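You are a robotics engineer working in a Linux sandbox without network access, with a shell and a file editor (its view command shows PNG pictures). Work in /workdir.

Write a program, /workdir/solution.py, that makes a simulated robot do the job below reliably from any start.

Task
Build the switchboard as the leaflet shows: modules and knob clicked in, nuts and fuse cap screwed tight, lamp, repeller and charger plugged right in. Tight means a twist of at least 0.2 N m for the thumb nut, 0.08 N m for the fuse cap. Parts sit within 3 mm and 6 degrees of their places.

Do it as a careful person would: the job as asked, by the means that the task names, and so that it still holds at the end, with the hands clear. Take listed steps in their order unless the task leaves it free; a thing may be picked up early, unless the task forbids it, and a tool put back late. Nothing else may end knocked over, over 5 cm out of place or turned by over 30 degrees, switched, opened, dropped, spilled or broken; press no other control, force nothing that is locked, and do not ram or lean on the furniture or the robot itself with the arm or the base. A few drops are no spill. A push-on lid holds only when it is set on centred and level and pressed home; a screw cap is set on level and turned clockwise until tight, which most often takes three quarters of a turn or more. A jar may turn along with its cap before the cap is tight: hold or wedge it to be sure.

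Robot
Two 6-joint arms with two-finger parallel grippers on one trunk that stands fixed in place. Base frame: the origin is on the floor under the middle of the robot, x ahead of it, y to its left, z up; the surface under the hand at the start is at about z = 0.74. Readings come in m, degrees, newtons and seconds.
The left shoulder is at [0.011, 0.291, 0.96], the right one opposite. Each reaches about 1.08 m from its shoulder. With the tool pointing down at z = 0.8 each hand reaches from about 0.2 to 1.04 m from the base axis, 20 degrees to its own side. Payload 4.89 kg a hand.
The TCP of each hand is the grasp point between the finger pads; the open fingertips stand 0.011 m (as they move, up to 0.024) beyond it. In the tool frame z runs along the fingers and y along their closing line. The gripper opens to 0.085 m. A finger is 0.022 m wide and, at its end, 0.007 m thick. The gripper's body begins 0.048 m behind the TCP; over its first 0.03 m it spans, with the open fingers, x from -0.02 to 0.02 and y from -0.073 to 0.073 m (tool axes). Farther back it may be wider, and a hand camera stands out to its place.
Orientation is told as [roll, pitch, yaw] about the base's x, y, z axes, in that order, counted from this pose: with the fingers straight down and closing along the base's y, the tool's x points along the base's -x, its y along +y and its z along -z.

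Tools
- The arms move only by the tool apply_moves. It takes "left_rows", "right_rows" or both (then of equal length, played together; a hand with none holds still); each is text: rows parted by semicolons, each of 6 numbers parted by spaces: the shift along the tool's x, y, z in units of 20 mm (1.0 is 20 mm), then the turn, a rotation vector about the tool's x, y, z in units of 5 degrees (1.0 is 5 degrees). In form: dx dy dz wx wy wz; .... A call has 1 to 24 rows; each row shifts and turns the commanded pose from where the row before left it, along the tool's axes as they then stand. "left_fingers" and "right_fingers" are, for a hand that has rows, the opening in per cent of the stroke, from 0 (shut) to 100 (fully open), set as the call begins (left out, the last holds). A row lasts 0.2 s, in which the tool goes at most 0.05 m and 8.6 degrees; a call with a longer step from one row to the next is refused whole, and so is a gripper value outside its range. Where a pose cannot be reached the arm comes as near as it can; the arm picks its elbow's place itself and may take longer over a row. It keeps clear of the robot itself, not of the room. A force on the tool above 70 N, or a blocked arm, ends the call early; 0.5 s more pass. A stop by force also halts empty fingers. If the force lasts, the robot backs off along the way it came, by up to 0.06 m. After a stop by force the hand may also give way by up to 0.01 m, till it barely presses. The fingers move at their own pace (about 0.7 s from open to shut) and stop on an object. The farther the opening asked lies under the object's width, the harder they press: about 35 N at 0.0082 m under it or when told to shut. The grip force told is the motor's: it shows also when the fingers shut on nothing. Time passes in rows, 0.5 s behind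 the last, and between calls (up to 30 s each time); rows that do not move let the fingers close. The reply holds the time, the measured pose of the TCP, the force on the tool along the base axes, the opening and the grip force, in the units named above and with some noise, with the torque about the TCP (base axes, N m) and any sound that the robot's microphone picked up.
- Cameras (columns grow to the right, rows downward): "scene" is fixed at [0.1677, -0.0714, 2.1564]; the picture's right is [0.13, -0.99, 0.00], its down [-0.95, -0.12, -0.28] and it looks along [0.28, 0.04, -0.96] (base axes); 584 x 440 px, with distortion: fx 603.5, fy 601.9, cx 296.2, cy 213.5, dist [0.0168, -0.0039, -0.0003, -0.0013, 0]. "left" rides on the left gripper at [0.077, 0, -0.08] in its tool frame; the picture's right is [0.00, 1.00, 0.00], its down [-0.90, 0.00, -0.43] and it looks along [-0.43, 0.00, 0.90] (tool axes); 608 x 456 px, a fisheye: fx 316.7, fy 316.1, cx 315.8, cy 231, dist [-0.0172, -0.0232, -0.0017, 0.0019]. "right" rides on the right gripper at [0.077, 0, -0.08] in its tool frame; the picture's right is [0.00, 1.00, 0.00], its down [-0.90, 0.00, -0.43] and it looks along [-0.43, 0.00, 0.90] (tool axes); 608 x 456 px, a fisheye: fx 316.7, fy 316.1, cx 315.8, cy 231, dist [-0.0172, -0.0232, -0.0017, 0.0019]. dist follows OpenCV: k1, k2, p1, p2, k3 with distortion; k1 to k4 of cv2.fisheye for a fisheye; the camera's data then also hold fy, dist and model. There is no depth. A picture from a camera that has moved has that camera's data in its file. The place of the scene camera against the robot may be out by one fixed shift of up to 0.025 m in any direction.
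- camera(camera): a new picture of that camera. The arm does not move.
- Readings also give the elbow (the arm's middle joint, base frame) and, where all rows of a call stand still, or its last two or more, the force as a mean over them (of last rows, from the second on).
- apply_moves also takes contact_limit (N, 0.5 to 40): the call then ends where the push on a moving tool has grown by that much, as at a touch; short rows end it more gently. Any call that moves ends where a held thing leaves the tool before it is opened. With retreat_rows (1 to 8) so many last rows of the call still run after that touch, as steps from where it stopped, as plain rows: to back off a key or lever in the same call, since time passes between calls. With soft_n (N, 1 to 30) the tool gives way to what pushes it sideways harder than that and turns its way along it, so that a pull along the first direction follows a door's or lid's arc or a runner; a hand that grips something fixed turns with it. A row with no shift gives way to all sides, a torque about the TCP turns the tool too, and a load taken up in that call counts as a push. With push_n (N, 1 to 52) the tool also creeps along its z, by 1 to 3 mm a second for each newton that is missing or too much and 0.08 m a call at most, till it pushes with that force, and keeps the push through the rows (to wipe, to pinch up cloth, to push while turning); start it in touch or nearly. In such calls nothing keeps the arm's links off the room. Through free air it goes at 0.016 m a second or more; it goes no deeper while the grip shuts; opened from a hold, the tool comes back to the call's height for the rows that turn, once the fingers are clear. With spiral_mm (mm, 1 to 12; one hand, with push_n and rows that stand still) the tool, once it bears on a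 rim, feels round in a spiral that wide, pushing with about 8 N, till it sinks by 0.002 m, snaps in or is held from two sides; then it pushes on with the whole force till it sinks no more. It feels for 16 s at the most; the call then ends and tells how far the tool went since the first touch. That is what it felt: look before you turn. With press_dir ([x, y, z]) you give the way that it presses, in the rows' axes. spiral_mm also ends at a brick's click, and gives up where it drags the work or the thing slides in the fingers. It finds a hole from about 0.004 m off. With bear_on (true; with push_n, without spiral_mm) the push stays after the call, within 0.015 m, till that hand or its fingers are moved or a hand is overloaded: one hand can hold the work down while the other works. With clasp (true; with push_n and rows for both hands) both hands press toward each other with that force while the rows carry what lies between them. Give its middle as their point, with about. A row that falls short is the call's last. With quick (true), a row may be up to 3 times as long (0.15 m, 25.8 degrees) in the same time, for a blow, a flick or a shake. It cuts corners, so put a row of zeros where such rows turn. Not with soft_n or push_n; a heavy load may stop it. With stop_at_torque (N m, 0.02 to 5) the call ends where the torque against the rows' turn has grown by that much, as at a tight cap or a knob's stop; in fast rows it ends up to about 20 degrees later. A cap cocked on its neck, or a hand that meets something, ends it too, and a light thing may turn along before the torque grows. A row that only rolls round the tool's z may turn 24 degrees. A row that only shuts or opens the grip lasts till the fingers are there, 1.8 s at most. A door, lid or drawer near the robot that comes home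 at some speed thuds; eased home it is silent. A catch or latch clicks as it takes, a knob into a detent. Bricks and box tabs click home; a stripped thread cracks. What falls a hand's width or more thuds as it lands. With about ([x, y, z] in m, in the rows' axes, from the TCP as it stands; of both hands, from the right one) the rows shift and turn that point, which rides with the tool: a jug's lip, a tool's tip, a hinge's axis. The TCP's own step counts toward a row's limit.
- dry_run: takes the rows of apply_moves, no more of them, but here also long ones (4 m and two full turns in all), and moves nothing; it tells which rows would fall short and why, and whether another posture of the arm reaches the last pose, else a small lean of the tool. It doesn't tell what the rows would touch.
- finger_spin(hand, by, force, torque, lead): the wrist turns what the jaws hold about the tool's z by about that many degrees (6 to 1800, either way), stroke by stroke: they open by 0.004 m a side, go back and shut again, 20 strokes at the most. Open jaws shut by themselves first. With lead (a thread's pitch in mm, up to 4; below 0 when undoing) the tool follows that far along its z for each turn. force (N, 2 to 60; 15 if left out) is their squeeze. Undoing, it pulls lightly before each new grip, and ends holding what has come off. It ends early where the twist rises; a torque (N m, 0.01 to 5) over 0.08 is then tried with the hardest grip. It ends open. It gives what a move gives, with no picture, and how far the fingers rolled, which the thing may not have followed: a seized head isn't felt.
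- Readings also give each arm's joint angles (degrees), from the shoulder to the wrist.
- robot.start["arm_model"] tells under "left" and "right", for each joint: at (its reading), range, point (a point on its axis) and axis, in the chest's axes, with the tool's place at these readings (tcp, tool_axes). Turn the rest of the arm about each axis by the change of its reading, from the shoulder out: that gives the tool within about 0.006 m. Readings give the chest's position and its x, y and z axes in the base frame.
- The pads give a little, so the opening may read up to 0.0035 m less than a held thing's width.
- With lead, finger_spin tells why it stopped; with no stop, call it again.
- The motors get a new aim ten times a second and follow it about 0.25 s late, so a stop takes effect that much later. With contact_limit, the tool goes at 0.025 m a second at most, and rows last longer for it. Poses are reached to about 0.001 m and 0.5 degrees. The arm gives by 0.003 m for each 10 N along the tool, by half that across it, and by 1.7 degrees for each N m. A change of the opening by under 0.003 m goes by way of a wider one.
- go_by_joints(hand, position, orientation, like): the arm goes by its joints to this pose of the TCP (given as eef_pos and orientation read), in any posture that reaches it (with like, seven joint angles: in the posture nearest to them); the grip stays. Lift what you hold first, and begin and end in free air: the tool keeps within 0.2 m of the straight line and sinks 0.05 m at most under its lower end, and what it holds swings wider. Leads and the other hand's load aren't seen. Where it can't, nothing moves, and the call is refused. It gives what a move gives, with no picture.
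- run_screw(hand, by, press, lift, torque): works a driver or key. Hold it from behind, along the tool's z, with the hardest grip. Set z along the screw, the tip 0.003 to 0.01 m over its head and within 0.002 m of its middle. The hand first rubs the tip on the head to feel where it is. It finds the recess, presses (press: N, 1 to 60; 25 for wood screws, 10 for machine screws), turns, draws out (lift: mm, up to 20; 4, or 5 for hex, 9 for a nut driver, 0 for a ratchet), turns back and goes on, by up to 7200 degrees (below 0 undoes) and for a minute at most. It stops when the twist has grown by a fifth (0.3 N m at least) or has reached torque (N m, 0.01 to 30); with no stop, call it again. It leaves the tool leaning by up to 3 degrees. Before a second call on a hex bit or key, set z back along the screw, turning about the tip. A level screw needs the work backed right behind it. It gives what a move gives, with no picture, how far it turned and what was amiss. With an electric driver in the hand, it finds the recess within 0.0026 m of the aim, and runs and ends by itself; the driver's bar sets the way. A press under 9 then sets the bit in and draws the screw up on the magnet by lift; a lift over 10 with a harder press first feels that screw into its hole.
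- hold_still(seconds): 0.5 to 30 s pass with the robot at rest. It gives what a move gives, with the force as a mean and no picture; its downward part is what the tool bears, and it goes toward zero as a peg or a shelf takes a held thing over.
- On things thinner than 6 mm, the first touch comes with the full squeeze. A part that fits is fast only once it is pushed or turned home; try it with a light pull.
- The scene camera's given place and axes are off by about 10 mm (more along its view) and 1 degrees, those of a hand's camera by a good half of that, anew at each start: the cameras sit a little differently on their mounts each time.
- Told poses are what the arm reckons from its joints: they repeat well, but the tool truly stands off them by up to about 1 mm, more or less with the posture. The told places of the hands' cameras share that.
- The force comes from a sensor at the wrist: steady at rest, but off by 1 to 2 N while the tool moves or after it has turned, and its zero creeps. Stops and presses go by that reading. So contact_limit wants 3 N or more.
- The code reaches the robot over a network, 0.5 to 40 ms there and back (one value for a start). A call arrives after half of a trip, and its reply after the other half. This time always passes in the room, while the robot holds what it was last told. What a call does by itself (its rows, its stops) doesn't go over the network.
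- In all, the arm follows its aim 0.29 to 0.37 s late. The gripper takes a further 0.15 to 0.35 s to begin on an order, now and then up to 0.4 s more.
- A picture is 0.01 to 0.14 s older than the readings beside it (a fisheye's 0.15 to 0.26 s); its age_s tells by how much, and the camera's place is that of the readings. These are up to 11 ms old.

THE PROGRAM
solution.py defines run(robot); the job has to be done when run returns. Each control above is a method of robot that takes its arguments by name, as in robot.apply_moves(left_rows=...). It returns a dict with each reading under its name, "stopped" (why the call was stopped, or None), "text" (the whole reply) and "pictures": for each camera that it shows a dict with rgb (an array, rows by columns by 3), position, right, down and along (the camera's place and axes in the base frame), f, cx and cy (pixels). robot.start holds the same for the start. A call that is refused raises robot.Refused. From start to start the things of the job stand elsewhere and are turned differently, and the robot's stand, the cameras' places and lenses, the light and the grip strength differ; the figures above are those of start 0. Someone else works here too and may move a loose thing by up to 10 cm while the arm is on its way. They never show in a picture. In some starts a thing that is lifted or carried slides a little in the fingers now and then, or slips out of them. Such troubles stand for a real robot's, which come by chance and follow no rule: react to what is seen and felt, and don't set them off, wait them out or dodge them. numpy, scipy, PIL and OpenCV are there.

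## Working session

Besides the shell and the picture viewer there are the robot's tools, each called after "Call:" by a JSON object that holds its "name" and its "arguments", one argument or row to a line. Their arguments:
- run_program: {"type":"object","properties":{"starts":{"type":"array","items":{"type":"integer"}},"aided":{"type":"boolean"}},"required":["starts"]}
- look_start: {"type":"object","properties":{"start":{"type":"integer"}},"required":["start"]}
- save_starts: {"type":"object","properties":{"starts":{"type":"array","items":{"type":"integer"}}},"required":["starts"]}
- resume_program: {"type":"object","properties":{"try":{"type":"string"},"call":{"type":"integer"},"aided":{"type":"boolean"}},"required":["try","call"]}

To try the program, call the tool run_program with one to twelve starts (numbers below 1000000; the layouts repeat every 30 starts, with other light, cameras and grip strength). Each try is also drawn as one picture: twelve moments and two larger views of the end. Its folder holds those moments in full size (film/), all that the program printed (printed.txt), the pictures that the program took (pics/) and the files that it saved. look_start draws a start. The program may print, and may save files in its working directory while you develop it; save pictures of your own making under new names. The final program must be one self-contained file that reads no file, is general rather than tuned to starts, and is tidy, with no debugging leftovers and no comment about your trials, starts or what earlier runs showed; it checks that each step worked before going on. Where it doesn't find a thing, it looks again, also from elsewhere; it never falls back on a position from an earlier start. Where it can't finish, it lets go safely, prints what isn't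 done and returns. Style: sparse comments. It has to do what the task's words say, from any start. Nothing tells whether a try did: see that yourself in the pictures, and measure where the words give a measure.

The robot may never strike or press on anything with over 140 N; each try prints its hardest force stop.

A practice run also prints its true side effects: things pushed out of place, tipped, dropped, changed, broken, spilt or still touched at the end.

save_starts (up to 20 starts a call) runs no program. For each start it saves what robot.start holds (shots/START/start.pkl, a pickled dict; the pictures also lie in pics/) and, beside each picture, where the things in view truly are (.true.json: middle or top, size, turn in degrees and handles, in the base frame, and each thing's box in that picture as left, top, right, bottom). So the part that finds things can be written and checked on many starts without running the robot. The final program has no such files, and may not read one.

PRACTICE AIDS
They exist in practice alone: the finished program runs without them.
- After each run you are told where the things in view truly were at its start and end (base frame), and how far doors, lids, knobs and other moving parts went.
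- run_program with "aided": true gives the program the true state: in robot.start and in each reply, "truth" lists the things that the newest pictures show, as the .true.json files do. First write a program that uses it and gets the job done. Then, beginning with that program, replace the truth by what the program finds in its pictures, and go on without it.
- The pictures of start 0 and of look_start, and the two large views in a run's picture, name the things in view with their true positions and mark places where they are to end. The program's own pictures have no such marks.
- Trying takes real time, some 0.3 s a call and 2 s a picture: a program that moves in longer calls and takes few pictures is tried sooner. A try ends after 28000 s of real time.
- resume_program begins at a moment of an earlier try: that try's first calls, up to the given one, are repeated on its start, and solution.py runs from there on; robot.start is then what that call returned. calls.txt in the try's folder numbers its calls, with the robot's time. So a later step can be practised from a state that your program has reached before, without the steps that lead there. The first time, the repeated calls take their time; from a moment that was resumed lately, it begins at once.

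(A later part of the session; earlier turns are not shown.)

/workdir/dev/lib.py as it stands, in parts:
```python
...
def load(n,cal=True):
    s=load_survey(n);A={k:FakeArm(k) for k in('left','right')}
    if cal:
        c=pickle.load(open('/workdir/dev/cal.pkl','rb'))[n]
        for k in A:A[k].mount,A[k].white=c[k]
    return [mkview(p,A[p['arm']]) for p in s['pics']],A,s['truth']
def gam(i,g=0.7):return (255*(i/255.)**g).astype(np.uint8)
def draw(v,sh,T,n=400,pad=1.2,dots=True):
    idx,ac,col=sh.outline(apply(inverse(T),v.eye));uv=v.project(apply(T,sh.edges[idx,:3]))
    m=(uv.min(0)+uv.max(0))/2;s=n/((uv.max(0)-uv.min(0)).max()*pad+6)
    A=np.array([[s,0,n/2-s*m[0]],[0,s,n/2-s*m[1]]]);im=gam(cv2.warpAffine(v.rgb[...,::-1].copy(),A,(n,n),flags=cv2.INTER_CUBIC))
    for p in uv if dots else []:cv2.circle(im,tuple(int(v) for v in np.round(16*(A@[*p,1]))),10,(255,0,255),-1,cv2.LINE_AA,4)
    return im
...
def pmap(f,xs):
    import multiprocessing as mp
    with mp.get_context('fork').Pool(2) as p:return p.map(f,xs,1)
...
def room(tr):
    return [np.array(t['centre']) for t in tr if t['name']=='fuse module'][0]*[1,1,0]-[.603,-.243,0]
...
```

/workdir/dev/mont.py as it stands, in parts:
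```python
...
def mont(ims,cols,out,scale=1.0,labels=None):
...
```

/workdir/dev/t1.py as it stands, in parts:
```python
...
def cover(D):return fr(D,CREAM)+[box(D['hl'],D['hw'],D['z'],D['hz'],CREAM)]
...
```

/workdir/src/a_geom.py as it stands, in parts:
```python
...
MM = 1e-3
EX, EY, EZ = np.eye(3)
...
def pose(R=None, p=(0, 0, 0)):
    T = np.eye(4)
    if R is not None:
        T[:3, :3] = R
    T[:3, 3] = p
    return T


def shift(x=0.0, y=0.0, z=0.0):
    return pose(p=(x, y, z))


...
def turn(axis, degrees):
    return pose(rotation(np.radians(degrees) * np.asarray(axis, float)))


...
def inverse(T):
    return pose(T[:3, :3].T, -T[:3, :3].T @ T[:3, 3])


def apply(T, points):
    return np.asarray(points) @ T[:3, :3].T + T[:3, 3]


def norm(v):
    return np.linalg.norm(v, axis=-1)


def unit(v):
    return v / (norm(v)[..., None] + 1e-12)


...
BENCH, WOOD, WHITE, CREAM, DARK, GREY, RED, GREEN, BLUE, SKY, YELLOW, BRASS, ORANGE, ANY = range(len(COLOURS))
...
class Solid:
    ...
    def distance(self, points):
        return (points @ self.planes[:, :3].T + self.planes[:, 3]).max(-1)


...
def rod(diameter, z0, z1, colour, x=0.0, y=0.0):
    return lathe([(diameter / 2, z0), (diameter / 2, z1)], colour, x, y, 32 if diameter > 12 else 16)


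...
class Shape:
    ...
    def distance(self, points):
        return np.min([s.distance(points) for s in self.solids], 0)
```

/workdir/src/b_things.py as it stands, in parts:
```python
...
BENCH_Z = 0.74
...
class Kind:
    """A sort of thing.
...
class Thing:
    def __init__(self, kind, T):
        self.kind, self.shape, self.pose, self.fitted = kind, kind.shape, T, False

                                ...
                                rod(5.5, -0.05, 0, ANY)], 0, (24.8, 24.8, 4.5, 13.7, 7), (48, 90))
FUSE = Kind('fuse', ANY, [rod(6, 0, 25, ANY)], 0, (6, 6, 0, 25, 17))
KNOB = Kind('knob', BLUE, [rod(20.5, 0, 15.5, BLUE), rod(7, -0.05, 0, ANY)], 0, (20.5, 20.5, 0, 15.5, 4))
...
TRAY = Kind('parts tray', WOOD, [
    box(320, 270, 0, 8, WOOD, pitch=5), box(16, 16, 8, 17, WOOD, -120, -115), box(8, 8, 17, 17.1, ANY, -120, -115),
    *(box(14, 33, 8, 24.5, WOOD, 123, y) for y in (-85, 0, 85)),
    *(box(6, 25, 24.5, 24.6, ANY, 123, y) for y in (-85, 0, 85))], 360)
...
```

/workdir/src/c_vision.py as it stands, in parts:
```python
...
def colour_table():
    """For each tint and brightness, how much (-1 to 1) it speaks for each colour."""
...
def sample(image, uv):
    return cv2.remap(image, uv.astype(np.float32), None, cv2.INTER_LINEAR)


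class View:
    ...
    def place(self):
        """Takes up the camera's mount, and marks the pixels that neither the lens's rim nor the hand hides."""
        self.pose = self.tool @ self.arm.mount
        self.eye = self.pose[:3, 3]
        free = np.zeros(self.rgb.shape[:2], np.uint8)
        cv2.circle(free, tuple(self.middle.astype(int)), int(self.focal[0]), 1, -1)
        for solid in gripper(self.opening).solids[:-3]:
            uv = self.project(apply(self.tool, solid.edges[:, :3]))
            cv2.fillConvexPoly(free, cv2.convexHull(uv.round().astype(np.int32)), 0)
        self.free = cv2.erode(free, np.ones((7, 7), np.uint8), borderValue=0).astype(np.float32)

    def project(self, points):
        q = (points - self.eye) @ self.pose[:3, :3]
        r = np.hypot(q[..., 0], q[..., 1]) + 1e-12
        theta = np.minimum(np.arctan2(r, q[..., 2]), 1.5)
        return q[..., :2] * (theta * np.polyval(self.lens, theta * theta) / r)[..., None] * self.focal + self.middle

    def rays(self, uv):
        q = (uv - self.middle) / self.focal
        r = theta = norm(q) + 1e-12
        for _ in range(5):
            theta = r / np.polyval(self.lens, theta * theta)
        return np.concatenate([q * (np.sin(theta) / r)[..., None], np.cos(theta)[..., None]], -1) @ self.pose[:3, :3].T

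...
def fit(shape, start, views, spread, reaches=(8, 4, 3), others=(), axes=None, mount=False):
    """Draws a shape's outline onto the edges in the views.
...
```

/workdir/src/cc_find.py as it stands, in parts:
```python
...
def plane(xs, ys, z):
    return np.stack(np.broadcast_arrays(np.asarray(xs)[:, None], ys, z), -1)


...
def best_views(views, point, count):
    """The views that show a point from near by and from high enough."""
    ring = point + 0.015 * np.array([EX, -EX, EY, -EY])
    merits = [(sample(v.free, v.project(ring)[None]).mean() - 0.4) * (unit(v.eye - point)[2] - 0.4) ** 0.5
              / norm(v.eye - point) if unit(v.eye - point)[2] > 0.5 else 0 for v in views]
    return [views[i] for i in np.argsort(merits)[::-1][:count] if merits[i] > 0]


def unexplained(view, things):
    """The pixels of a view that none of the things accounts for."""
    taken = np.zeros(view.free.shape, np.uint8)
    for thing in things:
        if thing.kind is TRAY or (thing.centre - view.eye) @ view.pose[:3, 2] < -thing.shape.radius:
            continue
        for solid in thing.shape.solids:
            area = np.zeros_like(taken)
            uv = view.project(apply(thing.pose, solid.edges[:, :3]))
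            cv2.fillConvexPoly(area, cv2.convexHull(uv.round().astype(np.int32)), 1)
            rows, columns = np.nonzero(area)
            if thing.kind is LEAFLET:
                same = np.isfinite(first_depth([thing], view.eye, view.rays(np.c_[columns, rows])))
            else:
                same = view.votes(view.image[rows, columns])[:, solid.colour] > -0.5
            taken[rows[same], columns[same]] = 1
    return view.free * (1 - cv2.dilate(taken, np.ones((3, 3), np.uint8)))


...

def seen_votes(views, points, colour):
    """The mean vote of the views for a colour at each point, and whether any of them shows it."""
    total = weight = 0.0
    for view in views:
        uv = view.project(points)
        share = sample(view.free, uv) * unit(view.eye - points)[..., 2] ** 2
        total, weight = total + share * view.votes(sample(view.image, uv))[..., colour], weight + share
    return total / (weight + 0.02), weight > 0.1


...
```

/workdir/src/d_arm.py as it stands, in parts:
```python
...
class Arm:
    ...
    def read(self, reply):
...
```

View /workdir/start0/pics/000_scene.png

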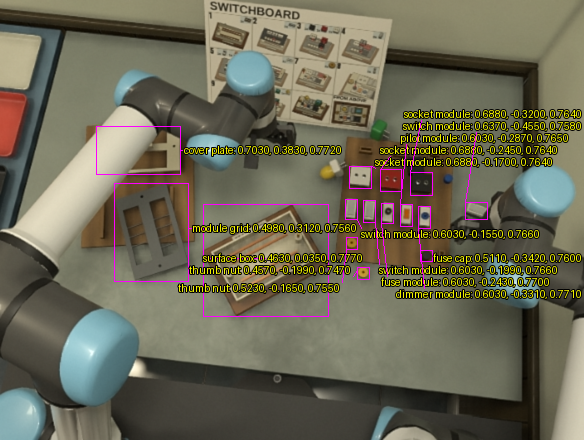

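```bash
cd /workdir && python dev/pv.py 022_start11 3 2z 3z 4zn 5zn 10zn 11zn 15z 16zn 17zn && grep -n "" runs/022_start11/log.txt | sed -n 1,75p | cut -c1-260
```

```text
1:322 t570 r  {'right_rows': 11} p[ 617.1 -424.9  853.8] o[-0.2, -16.5, -32.8] F[-0.6, 0.1, -0.8] M[-0.05, -0.05, 0.01] w51.7 g0.1 
2:323 camera {'camera': 'right'} pic 0
3:324 t575 r  {'right_rows': 18} p[ 677.9 -412.   853.5] o[-0.1, -16.4, -122.6] F[0.3, -0.8, -1.6] M[0.09, 0.19, 0.0] w51.7 g0.0 
4:325 camera {'camera': 'right'} pic 1
5:326 t598 r  {'right_fingers': 21.1, 'right_rows': 14} p[ 651.9 -445.7  815.5] o[0.0, -9.5, -63.1] F[0.4, -0.7, -1.3] M[0.08, 0.1, 0.03] w17.5 g0.0 
6:327 camera {'camera': 'right'} pic 2
7:328 t599 r  {'soft_n': 30, 'right_rows': 1} p[ 651.9 -445.6  815.6] o[0.0, -9.5, -63.1] F[0.0, -0.1, -0.2] M[0.01, -0.01, 0.0] w17.5 g0.0 
8:329 t600 r  {'soft_n': 30, 'right_rows': 3} p[ 652.1 -445.5  808.7] o[0.0, -9.5, -63.1] F[-0.2, 0.5, 0.5] M[-0.07, -0.02, 0.01] w17.5 g0.2 
9:330 t602 r  {'contact_limit': 6, 'right_rows': 2} p[ 652.2 -445.3  780.4] o[0.5, -9.4, -63.2] F[-0.2, 0.0, 0.5] M[0.02, -0.03, 0.0] w17.5 g0.1 
10:331 t604 r  {'right_fingers': 0.0, 'right_rows': 3} p[ 652.1 -445.2  780.4] o[0.7, -9.8, -63.2] F[-0.3, 0.1, 0.0] M[0.0, -0.02, -0.01] w6.5 g36.4 
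11:332 t605 r  {'right_rows': 4} p[ 651.7 -445.3  809.7] o[0.7, -9.8, -63.2] F[0.3, 0.1, -0.8] M[-0.03, 0.03, -0.04] w6.5 g36.6 
12:333 t610 r  {'right_rows': 22} p[694.1 -44.3 870.2] o[0.8, -10.3, 11.6] F[0.0, 0.0, 0.8] M[-0.05, -0.03, -0.04] w6.5 g37.1 
13:334 camera {'camera': 'right'} pic 3
14:335 t612 r  {'soft_n': 30, 'right_rows': 1} p[694.1 -44.3 870.2] o[0.8, -10.3, 11.6] F[-0.1, 0.1, 0.0] M[0.0, -0.02, -0.01] w6.5 g36.6 
15:336 t613 r  {'soft_n': 30, 'right_rows': 3} p[697.1 -44.3 864.8] o[0.1, -10.1, 11.7] F[-0.5, -0.1, -0.2] M[0.02, -0.06, 0.0] w6.5 g37.0 
16:337 t615 r  {'contact_limit': 4, 'right_rows': 9} p[697.1 -44.2 850.5] o[0.1, -10.2, 11.7] F[1.0, 0.1, 0.8] M[0.02, 0.12, 0.01] w6.5 g36.4 ["stopped in row 8 (right hand): the force on the tool changed by as much as was asked; the commanded pose now lies on
17:338 camera {'camera': 'right'} pic 4
18:339 t617 r  {'right_fingers': 14.65, 'right_rows': 3} p[697.1 -44.2 850.6] o[0.1, -10.2, 11.7] F[0.8, 0.2, 0.8] M[-0.04, 0.13, 0.0] w12.9 g0.0 
19:340 t618 r  {'right_rows': 5} p[696.6 -44.8 890.2] o[0.1, -10.1, 11.7] F[-0.2, -0.3, -0.6] M[0.05, -0.05, 0.01] w12.9 g0.0 
20:341 camera {'camera': 'right'} pic 5
21:CHK fuse 341
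22:342 t622 r  {'right_rows': 16} p[ 780.6 -426.2  856.9] o[0.0, 10.5, 89.2] F[0.3, 1.5, 0.5] M[-0.18, -0.06, -0.01] w12.9 g0.0 
23:343 camera {'camera': 'right'} pic 6
24:344 t628 r  {'right_rows': 21} p[ 726.7 -399.6  870.9] o[0.0, -16.5, -31.2] F[0.4, -0.6, -0.5] M[0.09, 0.09, 0.01] w12.9 g0.0 
25:345 camera {'camera': 'right'} pic 7
26:346 t631 r  {'right_fingers': 38.1, 'right_rows': 8} p[ 778.2 -430.6  802. ] o[-1.9, -10.0, -28.9] F[0.2, -0.4, -0.4] M[0.05, 0.04, 0.04] w32.7 g0.0 
27:347 camera {'camera': 'right'} pic 8
28:348 t632 r  {'soft_n': 30, 'right_rows': 1} p[ 778.2 -430.5  802.1] o[-1.9, -10.0, -28.9] F[-0.1, -0.2, 0.0] M[0.02, -0.01, 0.01] w32.7 g0.0 
29:349 t634 r  {'soft_n': 30, 'right_rows': 3} p[ 777.4 -431.8  793.9] o[0.5, -10.3, -19.8] F[-0.2, 0.2, 0.3] M[-0.04, -0.03, 0.0] w32.7 g0.1 
30:350 t635 r  {'soft_n': 30, 'right_rows': 2} p[ 777.3 -431.7  794.9] o[0.5, -10.3, -19.8] F[0.3, 0.1, -0.2] M[-0.03, 0.03, -0.01] w32.7 g0.1 
31:351 t636 r  {'contact_limit': 6, 'right_rows': 2} p[ 777.6 -431.2  766.8] o[0.5, -10.3, -19.8] F[-0.4, 0.3, 0.1] M[-0.03, -0.05, 0.01] w32.7 g0.2 
32:352 t638 r  {'right_fingers': 0.0, 'right_rows': 3} p[ 777.5 -431.1  766.8] o[0.3, -10.8, -19.7] F[0.0, 0.0, -0.4] M[-0.01, -0.01, 0.0] w20.5 g38.3 
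33:353 t640 r  {'right_rows': 4} p[ 777.6 -431.3  797. ] o[0.3, -10.8, -19.7] F[0.2, -0.5, -1.0] M[0.07, 0.0, 0.0] w20.5 g37.6 
34:354 t645 r  {'right_rows': 22} p[742.4 -35.3 859.1] o[-0.1, -10.2, 11.4] F[0.4, 0.6, 0.6] M[-0.09, 0.04, -0.02] w20.5 g37.5 
35:355 camera {'camera': 'right'} pic 9
36:356 t646 r  {'soft_n': 30, 'right_rows': 1} p[742.5 -35.3 859.3] o[-0.1, -10.2, 11.4] F[-0.2, 0.1, -0.2] M[-0.01, -0.03, -0.01] w20.5 g37.7 
37:357 t648 r  {'soft_n': 30, 'right_rows': 3} p[743.4 -35.5 854.6] o[-0.1, -10.3, 11.9] F[-0.5, -0.3, -0.1] M[0.04, -0.06, 0.01] w20.5 g37.8 
38:358 t649 r  {'contact_limit': 4, 'right_rows': 9} p[743.9 -35.3 849. ] o[-0.1, -10.5, 11.9] F[0.8, 0.0, -0.5] M[-0.01, 0.1, -0.01] w20.5 g37.3 ["stopped in row 5 (right hand): the force on the tool changed by as much as was asked; the commanded pose now lie
39:359 camera {'camera': 'right'} pic 10
40:360 t652 r  {'push_n': 9, 'press_dir': [0.18, 0.0, 0.98], 'spiral_mm': 3, 'right_rows': 5} p[743.7 -35.3 838.9] o[0.2, -10.8, 11.8] F[0.9, -0.4, 1.2] M[0.08, 0.13, 0.01] w20.5 g37.8 ['the right tool went since the first touch: [0.0001, 0.0, -0.0007]', 'hear
41:361 t653 r  {'push_n': 12, 'press_dir': [0.19, -0.0, 0.98], 'right_rows': 5} p[743.7 -35.2 838.9] o[0.1, -10.9, 11.9] F[-1.7, -1.8, 11.6] M[0.03, 0.19, 0.01] w20.5 g37.7 
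42:362 t655 r  {'push_n': 18, 'press_dir': [0.19, -0.0, 0.98], 'right_rows': 5} p[743.7 -35.2 838.9] o[0.1, -11.0, 11.9] F[-3.2, -2.5, 17.2] M[0.02, 0.18, 0.0] w20.5 g38.0 
43:363 t657 r  {'push_n': 25, 'press_dir': [0.19, -0.0, 0.98], 'right_rows': 5} p[743.8 -35.2 838.7] o[0.1, -11.3, 11.9] F[-5.3, -3.4, 26.0] M[-0.05, 0.16, 0.01] w20.5 g37.7 
44:364 t658 r  {'soft_n': 30, 'right_rows': 1} p[743.9 -35.1 838.7] o[0.1, -11.3, 11.9] F[-5.7, -3.1, 25.9] M[-0.07, 0.06, 0.0] w20.5 g38.0 
45:365 t659 r  {'contact_limit': 4, 'right_rows': 3} p[743.9 -35.2 838.8] o[0.1, -11.2, 11.9] F[-0.8, -0.5, 2.9] M[0.04, -0.04, 0.02] w20.5 g37.9 ["stopped in row 3 (right hand): the force on the tool changed by as much as was asked; the commanded pose now lie
46:366 t660 r  {'right_fingers': 31.07, 'right_rows': 3} p[743.8 -35.  837.7] o[-0.2, -10.8, 12.0] F[-0.4, 0.0, -0.1] M[0.0, -0.05, -0.01] w27.0 g0.1 
47:367 t662 r  {'right_rows': 5} p[743.7 -35.4 878.2] o[-0.2, -10.8, 11.9] F[0.0, 0.1, -0.3] M[0.0, -0.01, -0.02] w27.0 g0.2 
48:368 camera {'camera': 'right'} pic 11
49:CHK knob 368
50:369 t665 r  {'right_rows': 11} p[ 640.6 -323.4  850.3] o[0.3, -4.7, 55.3] F[0.3, 0.8, 0.1] M[-0.12, 0.0, -0.02] w27.0 g0.1 
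51:370 camera {'camera': 'right'} pic 12
52:371 t669 r  {'right_rows': 16} p[ 637.8 -305.4  851.3] o[-0.2, -4.6, -34.9] F[-0.3, 0.1, -0.7] M[0.02, -0.02, 0.03] w27.0 g0.0 
53:372 camera {'camera': 'right'} pic 13
54:373 t672 r  {'right_fingers': 40.45, 'right_rows': 10} p[ 646.9 -313.4  817.5] o[0.0, -0.8, 1.6] F[0.2, 0.4, -0.2] M[-0.02, 0.03, 0.03] w34.6 g0.1 
55:374 camera {'camera': 'right'} pic 14
56:375 t674 r  {'soft_n': 30, 'right_rows': 1} p[ 646.9 -313.4  817.5] o[0.0, -0.8, 1.6] F[0.1, 0.0, 0.0] M[0.01, 0.01, 0.0] w34.6 g0.0 
57:376 t675 r  {'soft_n': 30, 'right_rows': 3} p[ 647.8 -312.4  809.8] o[-0.1, -0.2, 6.2] F[0.4, -0.1, 0.2] M[0.01, 0.04, -0.01] w34.6 g0.0 
58:377 t676 r  {'soft_n': 30, 'right_rows': 2} p[ 648.3 -313.2  809.8] o[0.2, -0.6, 6.7] F[-0.2, 0.1, 0.2] M[-0.02, -0.02, -0.01] w35.0 g0.1 
59:378 t678 r  {'contact_limit': 6, 'right_rows': 2} p[ 647.8 -313.5  780.8] o[-0.1, -0.2, 6.7] F[-0.3, -0.5, 0.0] M[0.08, -0.04, 0.01] w35.0 g0.0 
60:379 t680 r  {'right_fingers': 0.0, 'right_rows': 3} p[ 647.8 -313.5  780.8] o[-0.1, -0.2, 6.7] F[0.0, -0.8, 0.1] M[0.11, 0.01, 0.01] w22.8 g37.8 
61:380 t681 r  {'right_rows': 4} p[ 647.8 -313.7  811.2] o[-0.1, -0.2, 6.7] F[0.1, -0.2, -0.7] M[0.03, 0.01, -0.01] w22.8 g37.6 
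62:381 t685 r  {'right_rows': 17} p[700.8 -44.4 878. ] o[-0.1, 0.1, 11.8] F[-0.1, -0.1, -0.2] M[0.03, -0.02, 0.0] w22.8 g37.5 
63:382 camera {'camera': 'right'} pic 15
64:383 t686 r  {'soft_n': 30, 'right_rows': 1} p[700.8 -44.5 877.9] o[-0.1, 0.1, 11.8] F[-0.2, -0.1, 0.1] M[0.02, -0.02, -0.01] w22.8 g38.0 
65:384 t688 r  {'soft_n': 30, 'right_rows': 3} p[699.3 -44.7 873.1] o[-0.1, 0.1, 11.8] F[0.6, 0.0, -0.2] M[-0.01, 0.1, 0.01] w22.8 g37.6 
66:385 t690 r  {'contact_limit': 4, 'right_rows': 11} p[700.3 -44.3 853.5] o[0.0, -0.1, 11.9] F[1.7, 1.7, 1.1] M[0.08, -0.12, 0.0] w22.8 g37.8 ["stopped in row 10 (right hand): the force on the tool changed by as much as was asked; the commanded pose now lies 
67:386 camera {'camera': 'right'} pic 16
68:387 t692 r  {'push_n': 8, 'press_dir': [0.0, 0.0, 1.0], 'right_rows': 5} p[700.3 -44.3 853.4] o[0.0, -0.2, 11.9] F[0.5, 1.0, 8.5] M[0.02, -0.02, -0.01] w22.8 g37.7 
69:388 t693 r  {'soft_n': 30, 'right_rows': 1} p[700.3 -44.3 853.4] o[0.0, -0.2, 11.9] F[0.4, 1.0, 8.1] M[0.02, -0.03, 0.0] w22.8 g37.5 
70:389 t746 r finger_spin {'by': 720, 'force': 15, 'torque': 0.12, 'lead': 1.5} p[699.5 -44.  850.9] o[-0.2, 0.2, 12.0] F[-0.4, -0.3, -0.2] M[0.04, -0.04, -0.01] w35.0 g0.0 ['fingers rolled: 720.0', 'strokes: 6']
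71:390 t783 r finger_spin {'by': 720, 'force': 15, 'torque': 0.12, 'lead': 1.5} p[700.1 -43.9 849.8] o[-0.5, 0.6, 5.2] F[0.0, 0.0, -0.1] M[0.0, 0.0, -0.01] w34.6 g0.0 ['fingers rolled: 345.0', 'strokes: 5', 'stopped: the twist at the wrist rose to the torque a
72:391 t796 r finger_spin {'by': 720, 'force': 15, 'torque': 0.12, 'lead': 1.5} p[700.  -43.9 849.9] o[-0.5, 0.6, -4.4] F[-0.4, -0.2, -0.4] M[0.03, -0.04, 0.0] w34.6 g0.0 ['fingers rolled: 0.0', 'strokes: 2', 'stopped: the twist at the wrist rose to the torque
73:392 t809 r finger_spin {'by': 720, 'force': 15, 'torque': 0.2, 'lead': 1.5} p[700.  -43.8 850. ] o[-0.5, 0.7, -14.8] F[-0.3, -0.2, -0.8] M[0.05, -0.01, 0.0] w33.8 g0.1 ['fingers rolled: 5.0', 'strokes: 2', 'stopped: the twist at the wrist rose to the torque
74:393 t823 r finger_spin {'by': 720, 'force': 15, 'torque': 0.3, 'lead': 1.5} p[699.8 -43.5 850.2] o[-0.6, 0.4, -36.4] F[-0.3, -0.8, -0.8] M[0.14, 0.01, 0.01] w35.0 g0.1 ['fingers rolled: 7.0', 'strokes: 2', 'stopped: the twist at the wrist rose to the torque
75:394 t840 r finger_spin {'by': 720, 'force': 15, 'torque': 0.45, 'lead': 1.5} p[699.9 -43.7 850.2] o[-0.4, 0.6, -39.3] F[-0.4, -0.4, -0.7] M[0.06, -0.01, 0.01] w35.0 g0.1 ['fingers rolled: 53.0', 'strokes: 2', 'stopped: the twist at the wrist rose to the tor
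```

View /workdir/view/a.png

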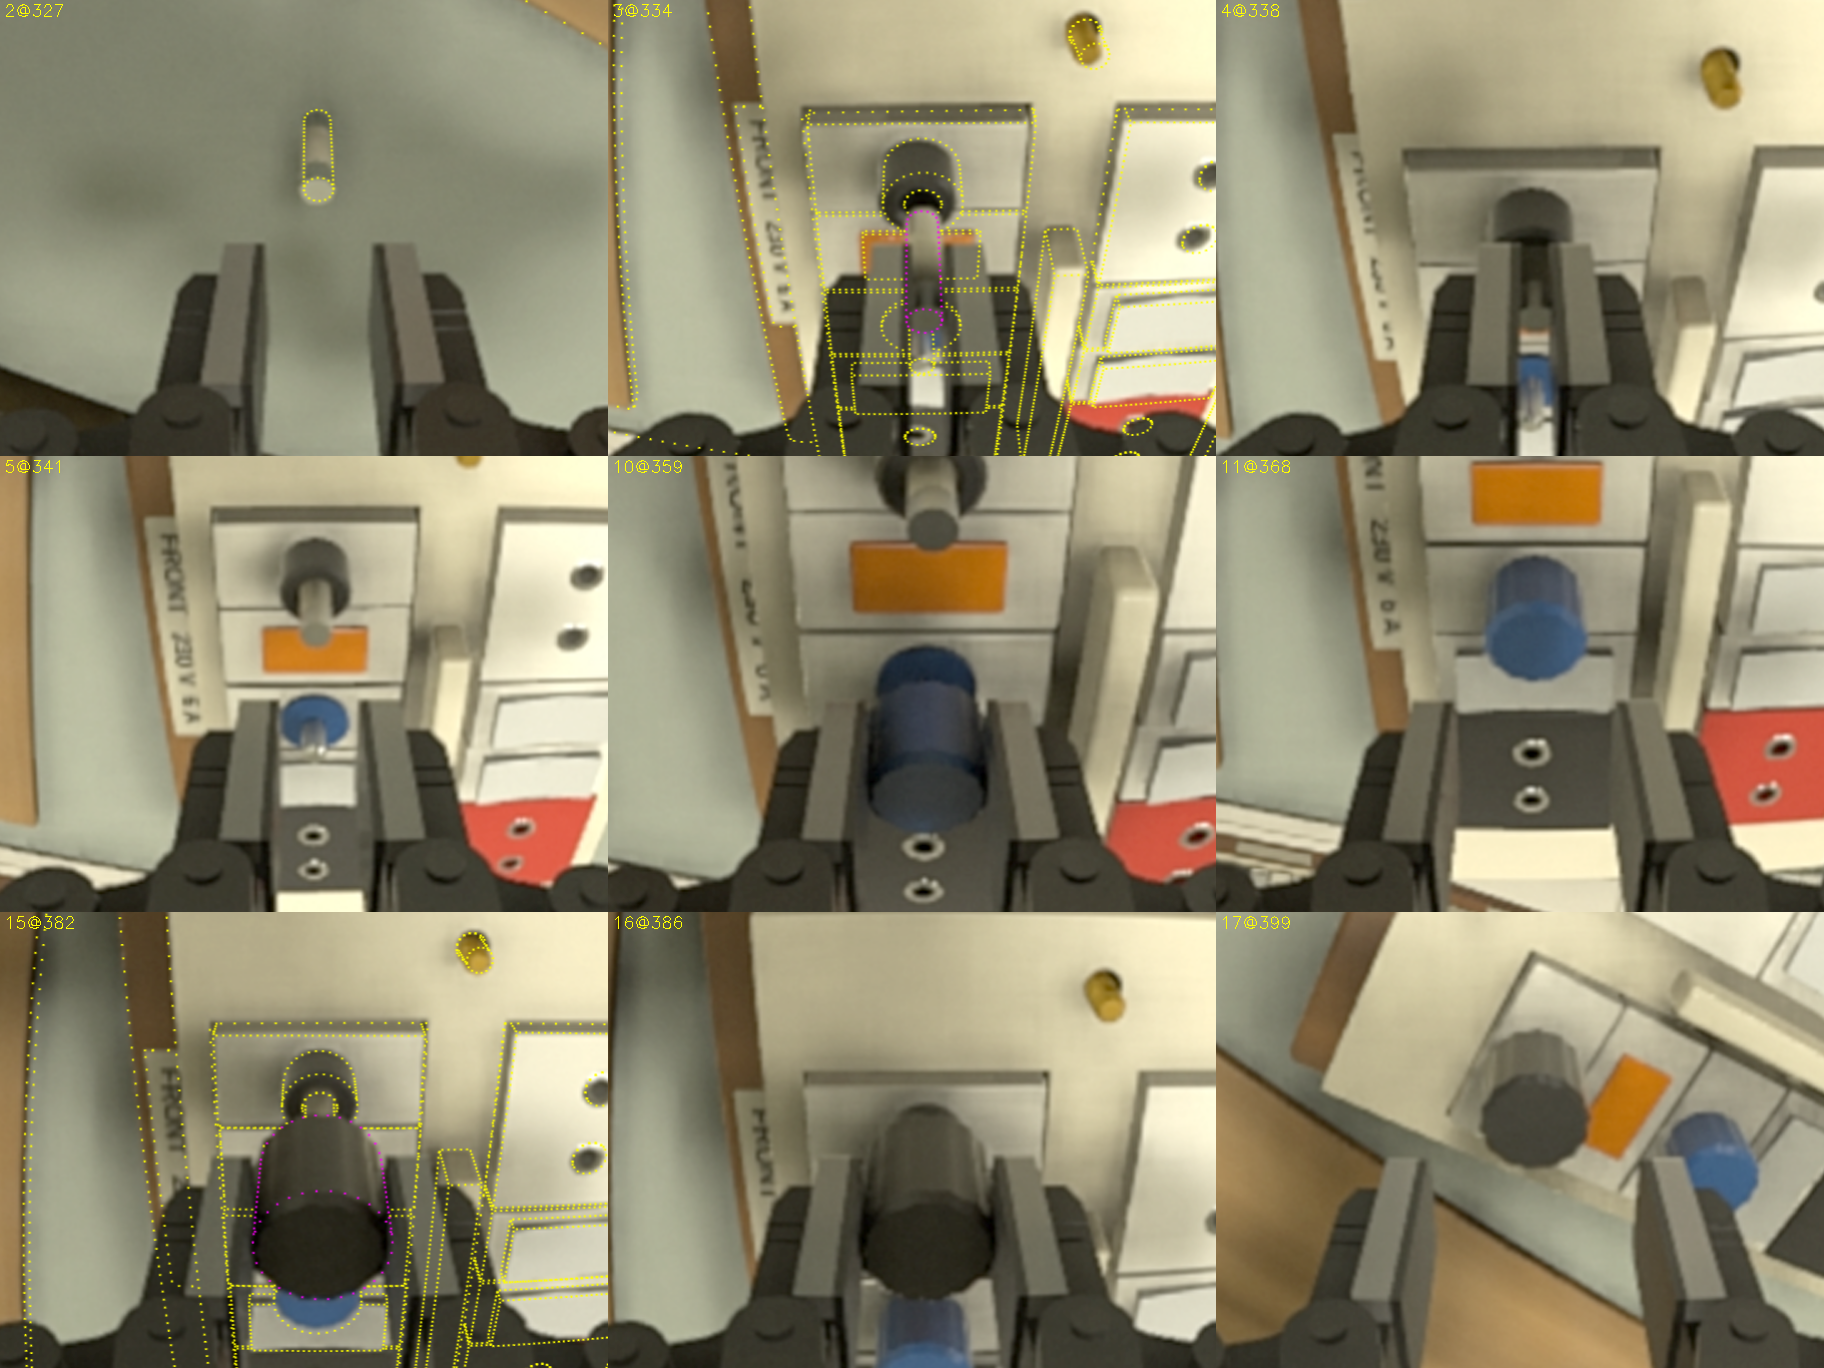

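```bash
cd /workdir
cat dev/sv.py dev/collect.py dev/mont.py; cat > dev/t4.py <<'E'
from lib import *
ims=[];lab=[]
for n in range(0,30,3):
    V,A,tr=load(n);R=[v for v in V if v.tag=='rsurvey']
    f=[q for q in tr if q['name']=='cartridge fuse']
    if not f:print(n,'none');continue
    c=np.array(f[0]['centre']);bv=best_views(R,c,3);print(n,c,len(bv),len(best_views(R,c,9)))
    for v in (bv*3)[:3]:ims.append(draw(v,FUSE.shape,shift(*c-[0,0,.0125]),200,3,False));lab.append(str(n))
mont(ims,9,'view/a.png',1,lab)
E
python dev/t4.py
```

```text
import sys,glob,pickle,cv2,numpy as np
sys.path.insert(0,'/workdir/dev')
from mont import mont
def survey(n):return pickle.load(open(sorted(glob.glob(f'/workdir/runs/0[01][0789]_start{n}/survey.pkl'))[0],'rb'))
if __name__=='__main__':
    ims=[];lab=[]
    for n in sys.argv[3:]:
        s=survey(int(n))
        for i,p in enumerate(s['pics']):
            if p['tag'] in sys.argv[1].split(','):ims.append(p['rgb'][...,::-1].copy());lab.append(f"{n}:{i}")
    mont(ims,int(sys.argv[2]),'view/a.png',1,lab)

import pickle
PICS=[]
class View:
    def __init__(s,p,arm):
        p=dict(p);p['arm']=arm.name;p['width']=arm.width;PICS.append(p)
def run(robot):
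    L,R=Arm(robot,'left'),Arm(robot,'right')
    tr={t['name']:np.array(t['centre']) for t in robot.start['truth']}
    def v(A,T,tag):
        po=A.posture(T)
        if po is None: return
        A.send(A.sweep(A.aim,T)+[T],STROKE)
        g=gap(A.tool,T)
        if g[0]>.003 or A.reply['stopped']:print(tag,g,A.reply['stopped']);A.aim=A.tool.copy()
        A.look();PICS[-1]['tag']=tag;PICS[-1]['roll']=(po[0],A.reply[A.name+'_joint angles'][6])
    for x,y in [(.62,0),(.62,.32),(.4,.32),(.4,0)]:v(L,camera_at((x,y,1.09),0,78),'lsurvey')
    b=tr['surface box']
    a=heading(b-L.base)
    for yaw,dip in [(a-90,60),(a,45),(a+90,60)]:v(L,camera_on(b,.23,yaw,dip),'lbox')
    for n in['module grid','cover plate']:
        for yaw,dip in [(50,62),(-40,62)]:v(L,camera_on(tr[n],.21,yaw,dip),n)
    L.send(L.sweep(L.aim,tool_at((.45,.42,1.05))))
    for x,y in [(.36,-.41),(.55,-.41),(.72,-.41),(.72,-.2),(.55,-.2),(.36,-.2)]:v(R,camera_at((x,y,1.03),0,76),'rsurvey')
    a=heading(b-R.base)
    for yaw,dip in [(a-90,60),(a,45),(a+90,60)]:v(R,camera_on(b,.23,yaw,dip),'rbox')
    o=tr['fuse module']-[.603,-.243,.77]
    for p,yaw in [((.77,-.17,.77),70),((.77,-.17,.77),-20),((.78,-.33,.77),-50),((.78,-.33,.77),40)]:v(R,camera_on(o+p,.19,yaw,60),'plugs')
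    f=tr['cartridge fuse'].copy();f[1]=max(f[1],o[1]-.42)
    for yaw in(0,-80):v(R,camera_on(f,.18,yaw,58),'fuse')
    R.send(R.sweep(R.aim,tool_at((.42,-.36,1.05))))
    p=robot.camera(camera='scene')['pictures']['scene'];p['tag']='scene';p['arm']='scene'
    pickle.dump(dict(pics=PICS,scene=p,truth=robot.start['truth']),open('survey.pkl','wb'))
import sys,cv2,numpy as np
def mont(ims,cols,out,scale=1.0,labels=None):
    ims=[cv2.imread(i) if isinstance(i,str) else i for i in ims]
    ims=[cv2.resize(i,None,fx=scale,fy=scale,interpolation=cv2.INTER_CUBIC) if scale!=1 else i.copy() for i in ims]
    h=max(i.shape[0] for i in ims);w=max(i.shape[1] for i in ims)
    rows=(len(ims)+cols-1)//cols
    M=np.zeros((rows*h,cols*w,3),np.uint8)
    for k,i in enumerate(ims):
        if i.ndim==2: i=cv2.cvtColor(i,cv2.COLOR_GRAY2BGR)
        if labels: cv2.putText(i,str(labels[k]),(4,16),0,0.55,(0,255,255),1)
        M[k//cols*h:k//cols*h+i.shape[0],k%cols*w:k%cols*w+i.shape[1]]=i
    cv2.imwrite(out,M)
if __name__=='__main__':
    mont(sys.argv[4:],int(sys.argv[1]),sys.argv[3],float(sys.argv[2]),[f.split('/')[-1][:-4] for f in sys.argv[4:]])
0 [ 0.57 -0.45  0.75] 3 6
3 [ 0.54 -0.53  0.75] 3 3
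6 [ 0.44 -0.51  0.75] 3 4
9 [ 0.58 -0.43  0.75] 3 6
12 [ 0.54 -0.5   0.76] 3 5
15 [ 0.66 -0.45  0.75] 3 5
18 [ 0.33 -0.34  0.75] 2 2
21 [ 0.41 -0.47  0.75] 3 4
24 [ 0.42 -0.31  0.75] 3 4
27 [ 0.5  -0.36  0.76] 3 3
```

View /workdir/view/a.png

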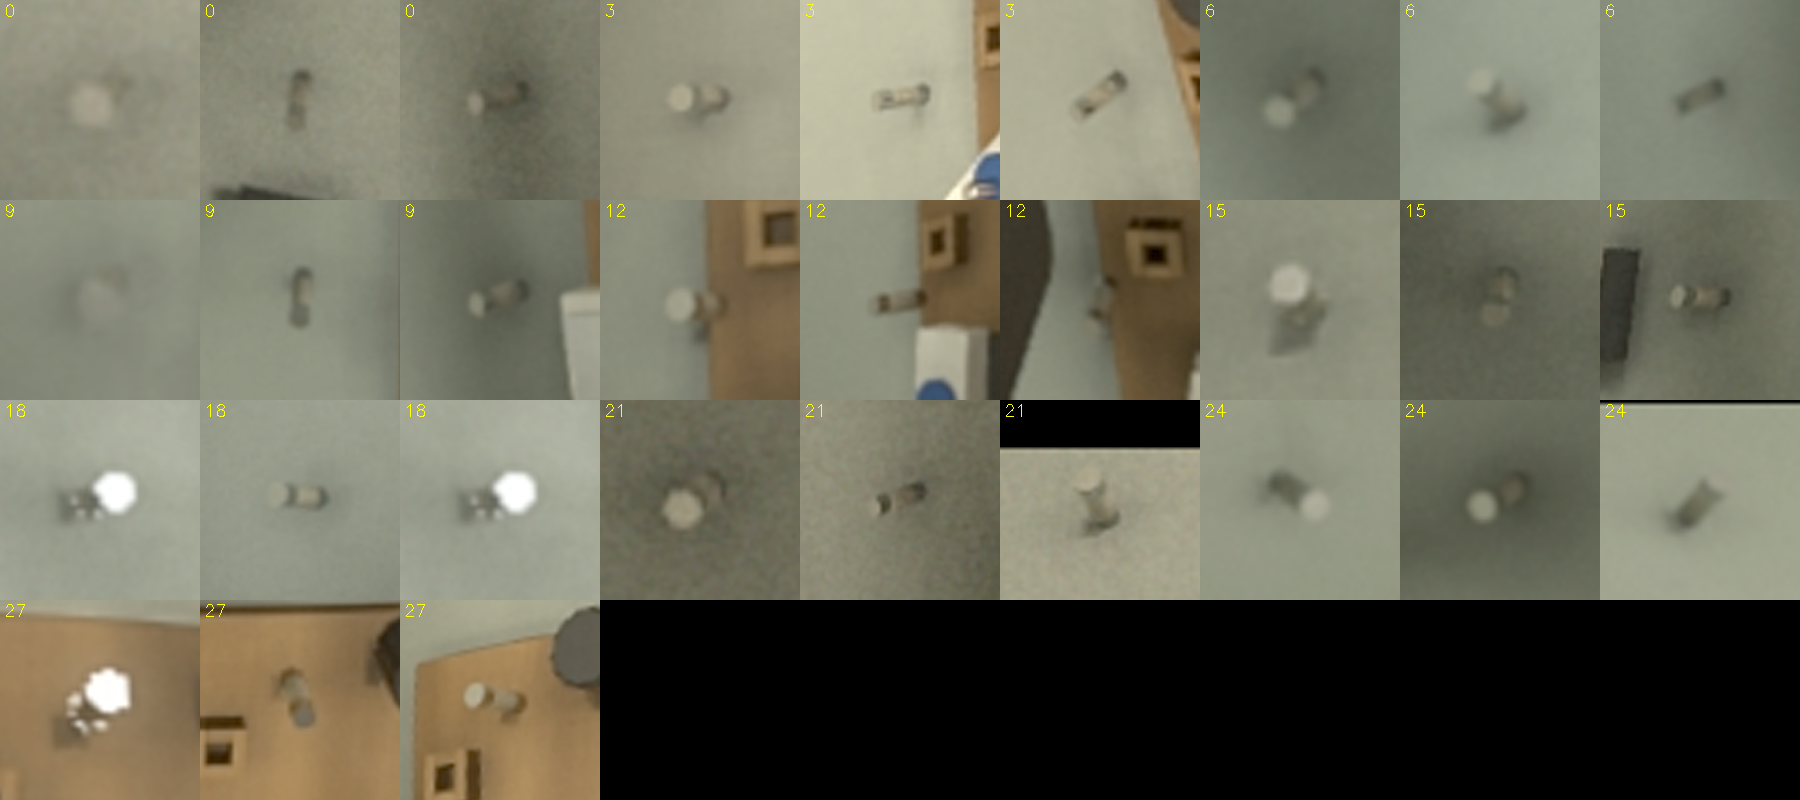

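```bash
cd /workdir && python - <<'E'
s=open('src/cc_find.py').read()
s=s.replace('''def seen_votes(''','''def specks(view, things):
    """How much each pixel stands out as a small grey thing, and which pixels no known thing covers."""
    level = np.log(view.image + 4) - np.log(cv2.medianBlur(view.rgb, 21) + np.float32(4))
    contrast = (level.mean(-1) / 0.13) ** 2 + ((level[..., 0] - level[..., 1]) / 0.03) ** 2
    tint = np.log(view.image / view.arm.white.astype(np.float32) + 0.03)
    grey = (np.abs(tint[..., 0] - tint[..., 1] - 0.08) < 0.17) & (tint.mean(-1) > -1.5)
    covered = np.zeros(view.free.shape, np.uint8)
    for thing in things:
        for solid in thing.shape.solids[thing.kind is TRAY:]:
            covered |= view.cover(apply(thing.pose, solid.edges[:, :3]))
    return contrast / (contrast + 1) * grey, view.free * (1 - cv2.dilate(covered, np.ones((5, 5), np.uint8)))


def find_fuse(views, others, xs, ys, floor=0.0):
    """The places where the specks of all views line up as a standing or lying fuse, the likeliest first."""
    maps = [specks(view, [t for t in others if not (floor and t.seat is not None)]) for view in views]
    feet = plane(xs, ys, BENCH_Z + floor)
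    for tray in (t for t in others if t.kind is TRAY and not floor):
        feet[tray.shape.solids[0].distance(apply(inverse(tray.pose), feet + 4 * MM * EZ)) < 0] += 8 * MM * EZ

    def layer(height):
        total = weight = 0.0
        for view, (speck, free) in zip(views, maps):
            uv = view.project(feet + height * MM * EZ)
            share = sample(free, uv) * unit(view.eye - feet)[..., 2].clip(0.45, 0.8) ** 4
            total, weight = total + share * sample(speck, uv), weight + share
        level = (total / (weight + 0.2)).astype(np.float32)
        return level - cv2.GaussianBlur(level, (0, 0), 8 * MM / (xs[1] - xs[0]))

    layers = [layer(height) for height in (3, 10, 17, 24)]
    poses, scores = [np.eye(4)], [np.mean(layers, 0)]
    for yaw in range(0, 180, 15):
        poses.append(shift(z=3 * MM) @ turn(EZ, yaw) @ turn(EY, 90) @ shift(*-FUSE.shape.centre))
        scores.append(np.mean([ndimage.shift(layers[0], poses[-1][:2, 2] * step * MM / (xs[1] - xs[0]), order=1)
                               for step in (-10, -5, 0, 5, 10)], 0))
    best = np.max(scores, 0)
    peaks = np.argwhere((best == ndimage.maximum_filter(best, 15)) & (best > 0.15))
    found = []
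    for i, j in sorted(peaks, key=lambda p: -best[tuple(p)])[:4]:
        found.append(Thing(FUSE, shift(*feet[i, j]) @ poses[np.argmax([s[i, j] for s in scores])]))
        found[-1].merit = best[i, j]
    return found


def seen_votes(''')
s=s.replace('''        if thing.kind is TRAY or (thing.centre - view.eye) @ view.pose[:3, 2] < -thing.shape.radius:
            continue
        for solid in thing.shape.solids:
            area = np.zeros_like(taken)
            uv = view.project(apply(thing.pose, solid.edges[:, :3]))
            cv2.fillConvexPoly(area, cv2.convexHull(uv.round().astype(np.int32)), 1)
            rows, columns = np.nonzero(area)
''','''        for solid in thing.shape.solids * (thing.kind is not TRAY):
            rows, columns = np.nonzero(view.cover(apply(thing.pose, solid.edges[:, :3])))
''')
open('src/cc_find.py','w').write(s)
s=open('src/c_vision.py').read()
s=s.replace('''            uv = self.project(apply(self.tool, solid.edges[:, :3]))
            cv2.fillConvexPoly(free, cv2.convexHull(uv.round().astype(np.int32)), 0)
''','''            free &= ~self.cover(apply(self.tool, solid.edges[:, :3]))
''')
s=s.replace('''    def rays(self, uv):''','''    def cover(self, points):
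        """The pixels that the hull of some points covers."""
        area = np.zeros(self.rgb.shape[:2], np.uint8)
        points = points[(points - self.eye) @ self.pose[:3, 2] > 0]
        if len(points):
            cv2.fillConvexPoly(area, cv2.convexHull(self.project(points).round().astype(np.int32)), 1)
        return area

    def rays(self, uv):''')
open('src/c_vision.py','w').write(s)
s=open('src/b_things.py').read()
s=s.replace("self.kind, self.shape, self.pose, self.fitted = kind, kind.shape, T, False","self.kind, self.shape, self.pose, self.seat = kind, kind.shape, T, None")
s=s.replace("FUSE = Kind('fuse', ANY, [rod(6, 0, 25, ANY)], 0, (6, 6, 0, 25, 17))","FUSE = Kind('fuse', ANY, [rod(6.3, 0, 25, ANY)], 0, (6.3, 6.3, 0, 25, 16))")
open('src/b_things.py','w').write(s)
E
cat > dev/t4.py <<'E'
from lib import *
def one(n):
    V,A,tr=load(n);R=[v for v in V if v.tag=='rsurvey'];o=room(tr);th=found(n)
    f=[q for q in tr if q['name']=='cartridge fuse'];c=np.array(f[0]['centre']);t0=time.time()
    xs=np.arange(.25,1.0+o[0],.0015);ys=np.arange(-.565+o[1],.1,.0015)
    F=find_fuse(R,th,xs,ys);out=[]
    for t in F:
        m=t.merit;d=norm(t.centre-c)*1e3;t.pose,s=fit(t.shape,t.pose,best_views(R,t.centre,4),(2,2,1,1,1,5),(4,3),th) if best_views(R,t.centre,4) else (t.pose,0)
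        out.append('%.2f d%.0f>%.0f t%.0f s%.2f'%(m,d,norm(t.centre-c)*1e3,t.tilt,s))
    print(n,'%.1fs'%(time.time()-t0),' | '.join(out))
colour_table();pmap(one,range(30))
E
python dev/t4.py
```

```text
0 1.0s 0.56 d319>316 t90 s0.00 | 0.54 d281>283 t90 s0.63 | 0.51 d167>167 t90 s0.55 | 0.50 d304>302 t1 s0.65
1 1.1s 0.59 d315>315 t1 s0.43 | 0.56 d223>224 t90 s0.74 | 0.54 d211>210 t90 s0.76 | 0.54 d236>238 t90 s0.73
2 0.9s 0.58 d300>301 t1 s0.43 | 0.58 d308>305 t90 s0.67 | 0.56 d361>359 t90 s0.59 | 0.54 d354>352 t90 s0.69
3 1.1s 0.62 d201>202 t1 s0.54 | 0.57 d344>347 t90 s0.51 | 0.56 d502>501 t90 s0.60 | 0.55 d395>395 t1 s0.52
4 1.0s 0.63 d306>308 t90 s0.54 | 0.62 d341>339 t90 s0.64 | 0.59 d380>375 t90 s0.47 | 0.56 d275>274 t90 s0.81
5 1.1s 0.53 d306>305 t1 s0.52 | 0.53 d369>367 t1 s0.46 | 0.50 d202>204 t90 s0.57 | 0.48 d171>172 t90 s0.69
6 1.0s 0.65 d399>399 t1 s0.49 | 0.59 d206>206 t1 s0.64 | 0.55 d388>386 t1 s0.50 | 0.55 d190>191 t1 s0.65
7 1.1s 0.54 d321>319 t90 s0.89 | 0.52 d2>0 t0 s0.81 | 0.51 d108>109 t1 s0.43 | 0.50 d56>56 t90 s0.60
8 1.1s 0.58 d153>154 t1 s0.59 | 0.54 d311>309 t90 s0.64 | 0.49 d306>302 t90 s0.64 | 0.49 d306>308 t0 s0.50
9 1.0s 0.58 d47>48 t1 s0.45 | 0.56 d279>277 t90 s0.55 | 0.52 d135>135 t90 s0.84 | 0.52 d268>267 t90 s0.77
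10 1.1s 0.57 d334>332 t90 s0.41 | 0.54 d122>124 t1 s0.50 | 0.53 d352>350 t90 s0.12 | 0.51 d103>104 t90 s0.62
11 1.2s 0.59 d112>114 t90 s0.53 | 0.56 d289>291 t90 s0.75 | 0.56 d323>321 t90 s0.74 | 0.55 d353>349 t90 s0.49
12 1.1s 0.58 d272>269 t90 s0.63 | 0.57 d269>266 t90 s0.62 | 0.55 d379>378 t1 s0.42 | 0.52 d315>312 t90 s0.65
13 1.0s 0.70 d309>307 t1 s0.48 | 0.55 d379>376 t90 s0.51 | 0.52 d365>365 t1 s0.53 | 0.51 d184>183 t90 s0.78
14 1.1s 0.61 d171>170 t90 s0.70 | 0.59 d314>312 t90 s0.67 | 0.58 d202>202 t1 s0.55 | 0.55 d280>282 t90 s0.70
15 1.0s 0.56 d122>125 t90 s0.71 | 0.56 d307>304 t90 s0.66 | 0.55 d278>280 t1 s0.46 | 0.51 d320>317 t90 s0.48
16 1.2s 0.62 d381>382 t1 s0.55 | 0.55 d375>373 t90 s0.62 | 0.52 d419>417 t2 s0.38 | 0.50 d477>477 t2 s0.44
17 1.1s 0.60 d301>298 t90 s0.69 | 0.60 d269>269 t90 s0.49 | 0.54 d350>345 t90 s0.45 | 0.51 d113>113 t90 s0.79
18 1.0s 0.59 d346>343 t90 s0.67 | 0.53 d4>1 t0 s0.75 | 0.53 d413>412 t0 s0.33 | 0.53 d418>418 t1 s0.54
19 1.1s 0.60 d362>361 t90 s0.62 | 0.56 d396>393 t90 s0.47 | 0.51 d86>89 t90 s0.66 | 0.50 d175>176 t90 s0.51
20 1.0s 0.64 d249>249 t0 s0.55 | 0.57 d2>1 t0 s0.81 | 0.56 d113>112 t90 s0.67 | 0.53 d130>131 t90 s0.71
21 1.1s 0.55 d204>204 t90 s0.86 | 0.54 d468>469 t2 s0.51 | 0.52 d226>227 t90 s0.72 | 0.51 d483>481 t90 s0.97
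22 1.0s 0.53 d63>65 t90 s0.79 | 0.51 d188>188 t0 s0.66 | 0.50 d52>50 t90 s0.50 | 0.49 d112>111 t90 s0.41
23 1.0s 0.57 d291>289 t90 s0.69 | 0.55 d257>257 t1 s0.48 | 0.53 d80>81 t90 s0.77 | 0.53 d268>269 t90 s0.68
24 1.1s 0.59 d258>256 t90 s0.60 | 0.56 d233>234 t90 s0.54 | 0.50 d60>59 t90 s0.43 | 0.50 d85>86 t90 s0.47
25 1.1s 0.60 d314>312 t90 s0.70 | 0.58 d228>229 t1 s0.46 | 0.57 d345>343 t90 s0.55 | 0.54 d43>45 t90 s0.64
26 1.2s 0.59 d172>172 t1 s0.43 | 0.59 d1>1 t1 s0.77 | 0.58 d224>221 t90 s0.67 | 0.57 d74>75 t1 s0.67
27 1.0s 0.61 d282>282 t1 s0.57 | 0.59 d3>1 t0 s0.81 | 0.54 d296>294 t90 s0.40 | 0.53 d39>37 t90 s0.73
28 1.0s 0.53 d2>1 t0 s0.75 | 0.50 d118>119 t90 s0.45 | 0.50 d105>106 t90 s0.58 | 0.49 d172>171 t90 s0.54
29 1.1s 0.53 d83>83 t90 s0.69 | 0.51 d114>115 t90 s0.49 | 0.51 d172>171 t90 s0.77 | 0.48 d359>357 t90 s0.44
```

```bash
cd /workdir && cat > dev/t5.py <<'E'
from lib import *
n=int(sys.argv[1]);V,A,tr=load(n);R=[v for v in V if v.tag=='rsurvey'];o=room(tr);th=found(n)
xs=np.arange(.25,1.0+o[0],.0015);ys=np.arange(-.565+o[1],.1,.0015);F=find_fuse(R,th,xs,ys);ims=[]
for v in R[1::3]:
    s,f=specks(v,th);im=gam(v.rgb[...,::-1].copy())
    for t in F:cv2.circle(im,tuple(v.project(t.centre).astype(int)),8,(0,0,255))
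    ims+=[im,np.dstack([s*f*255,s*f*255,s*f*255+(1-f)*70]).astype(np.uint8)]
mont(ims,2,'view/a.png')
E
python dev/t5.py 9
```

```text
(no output)
```

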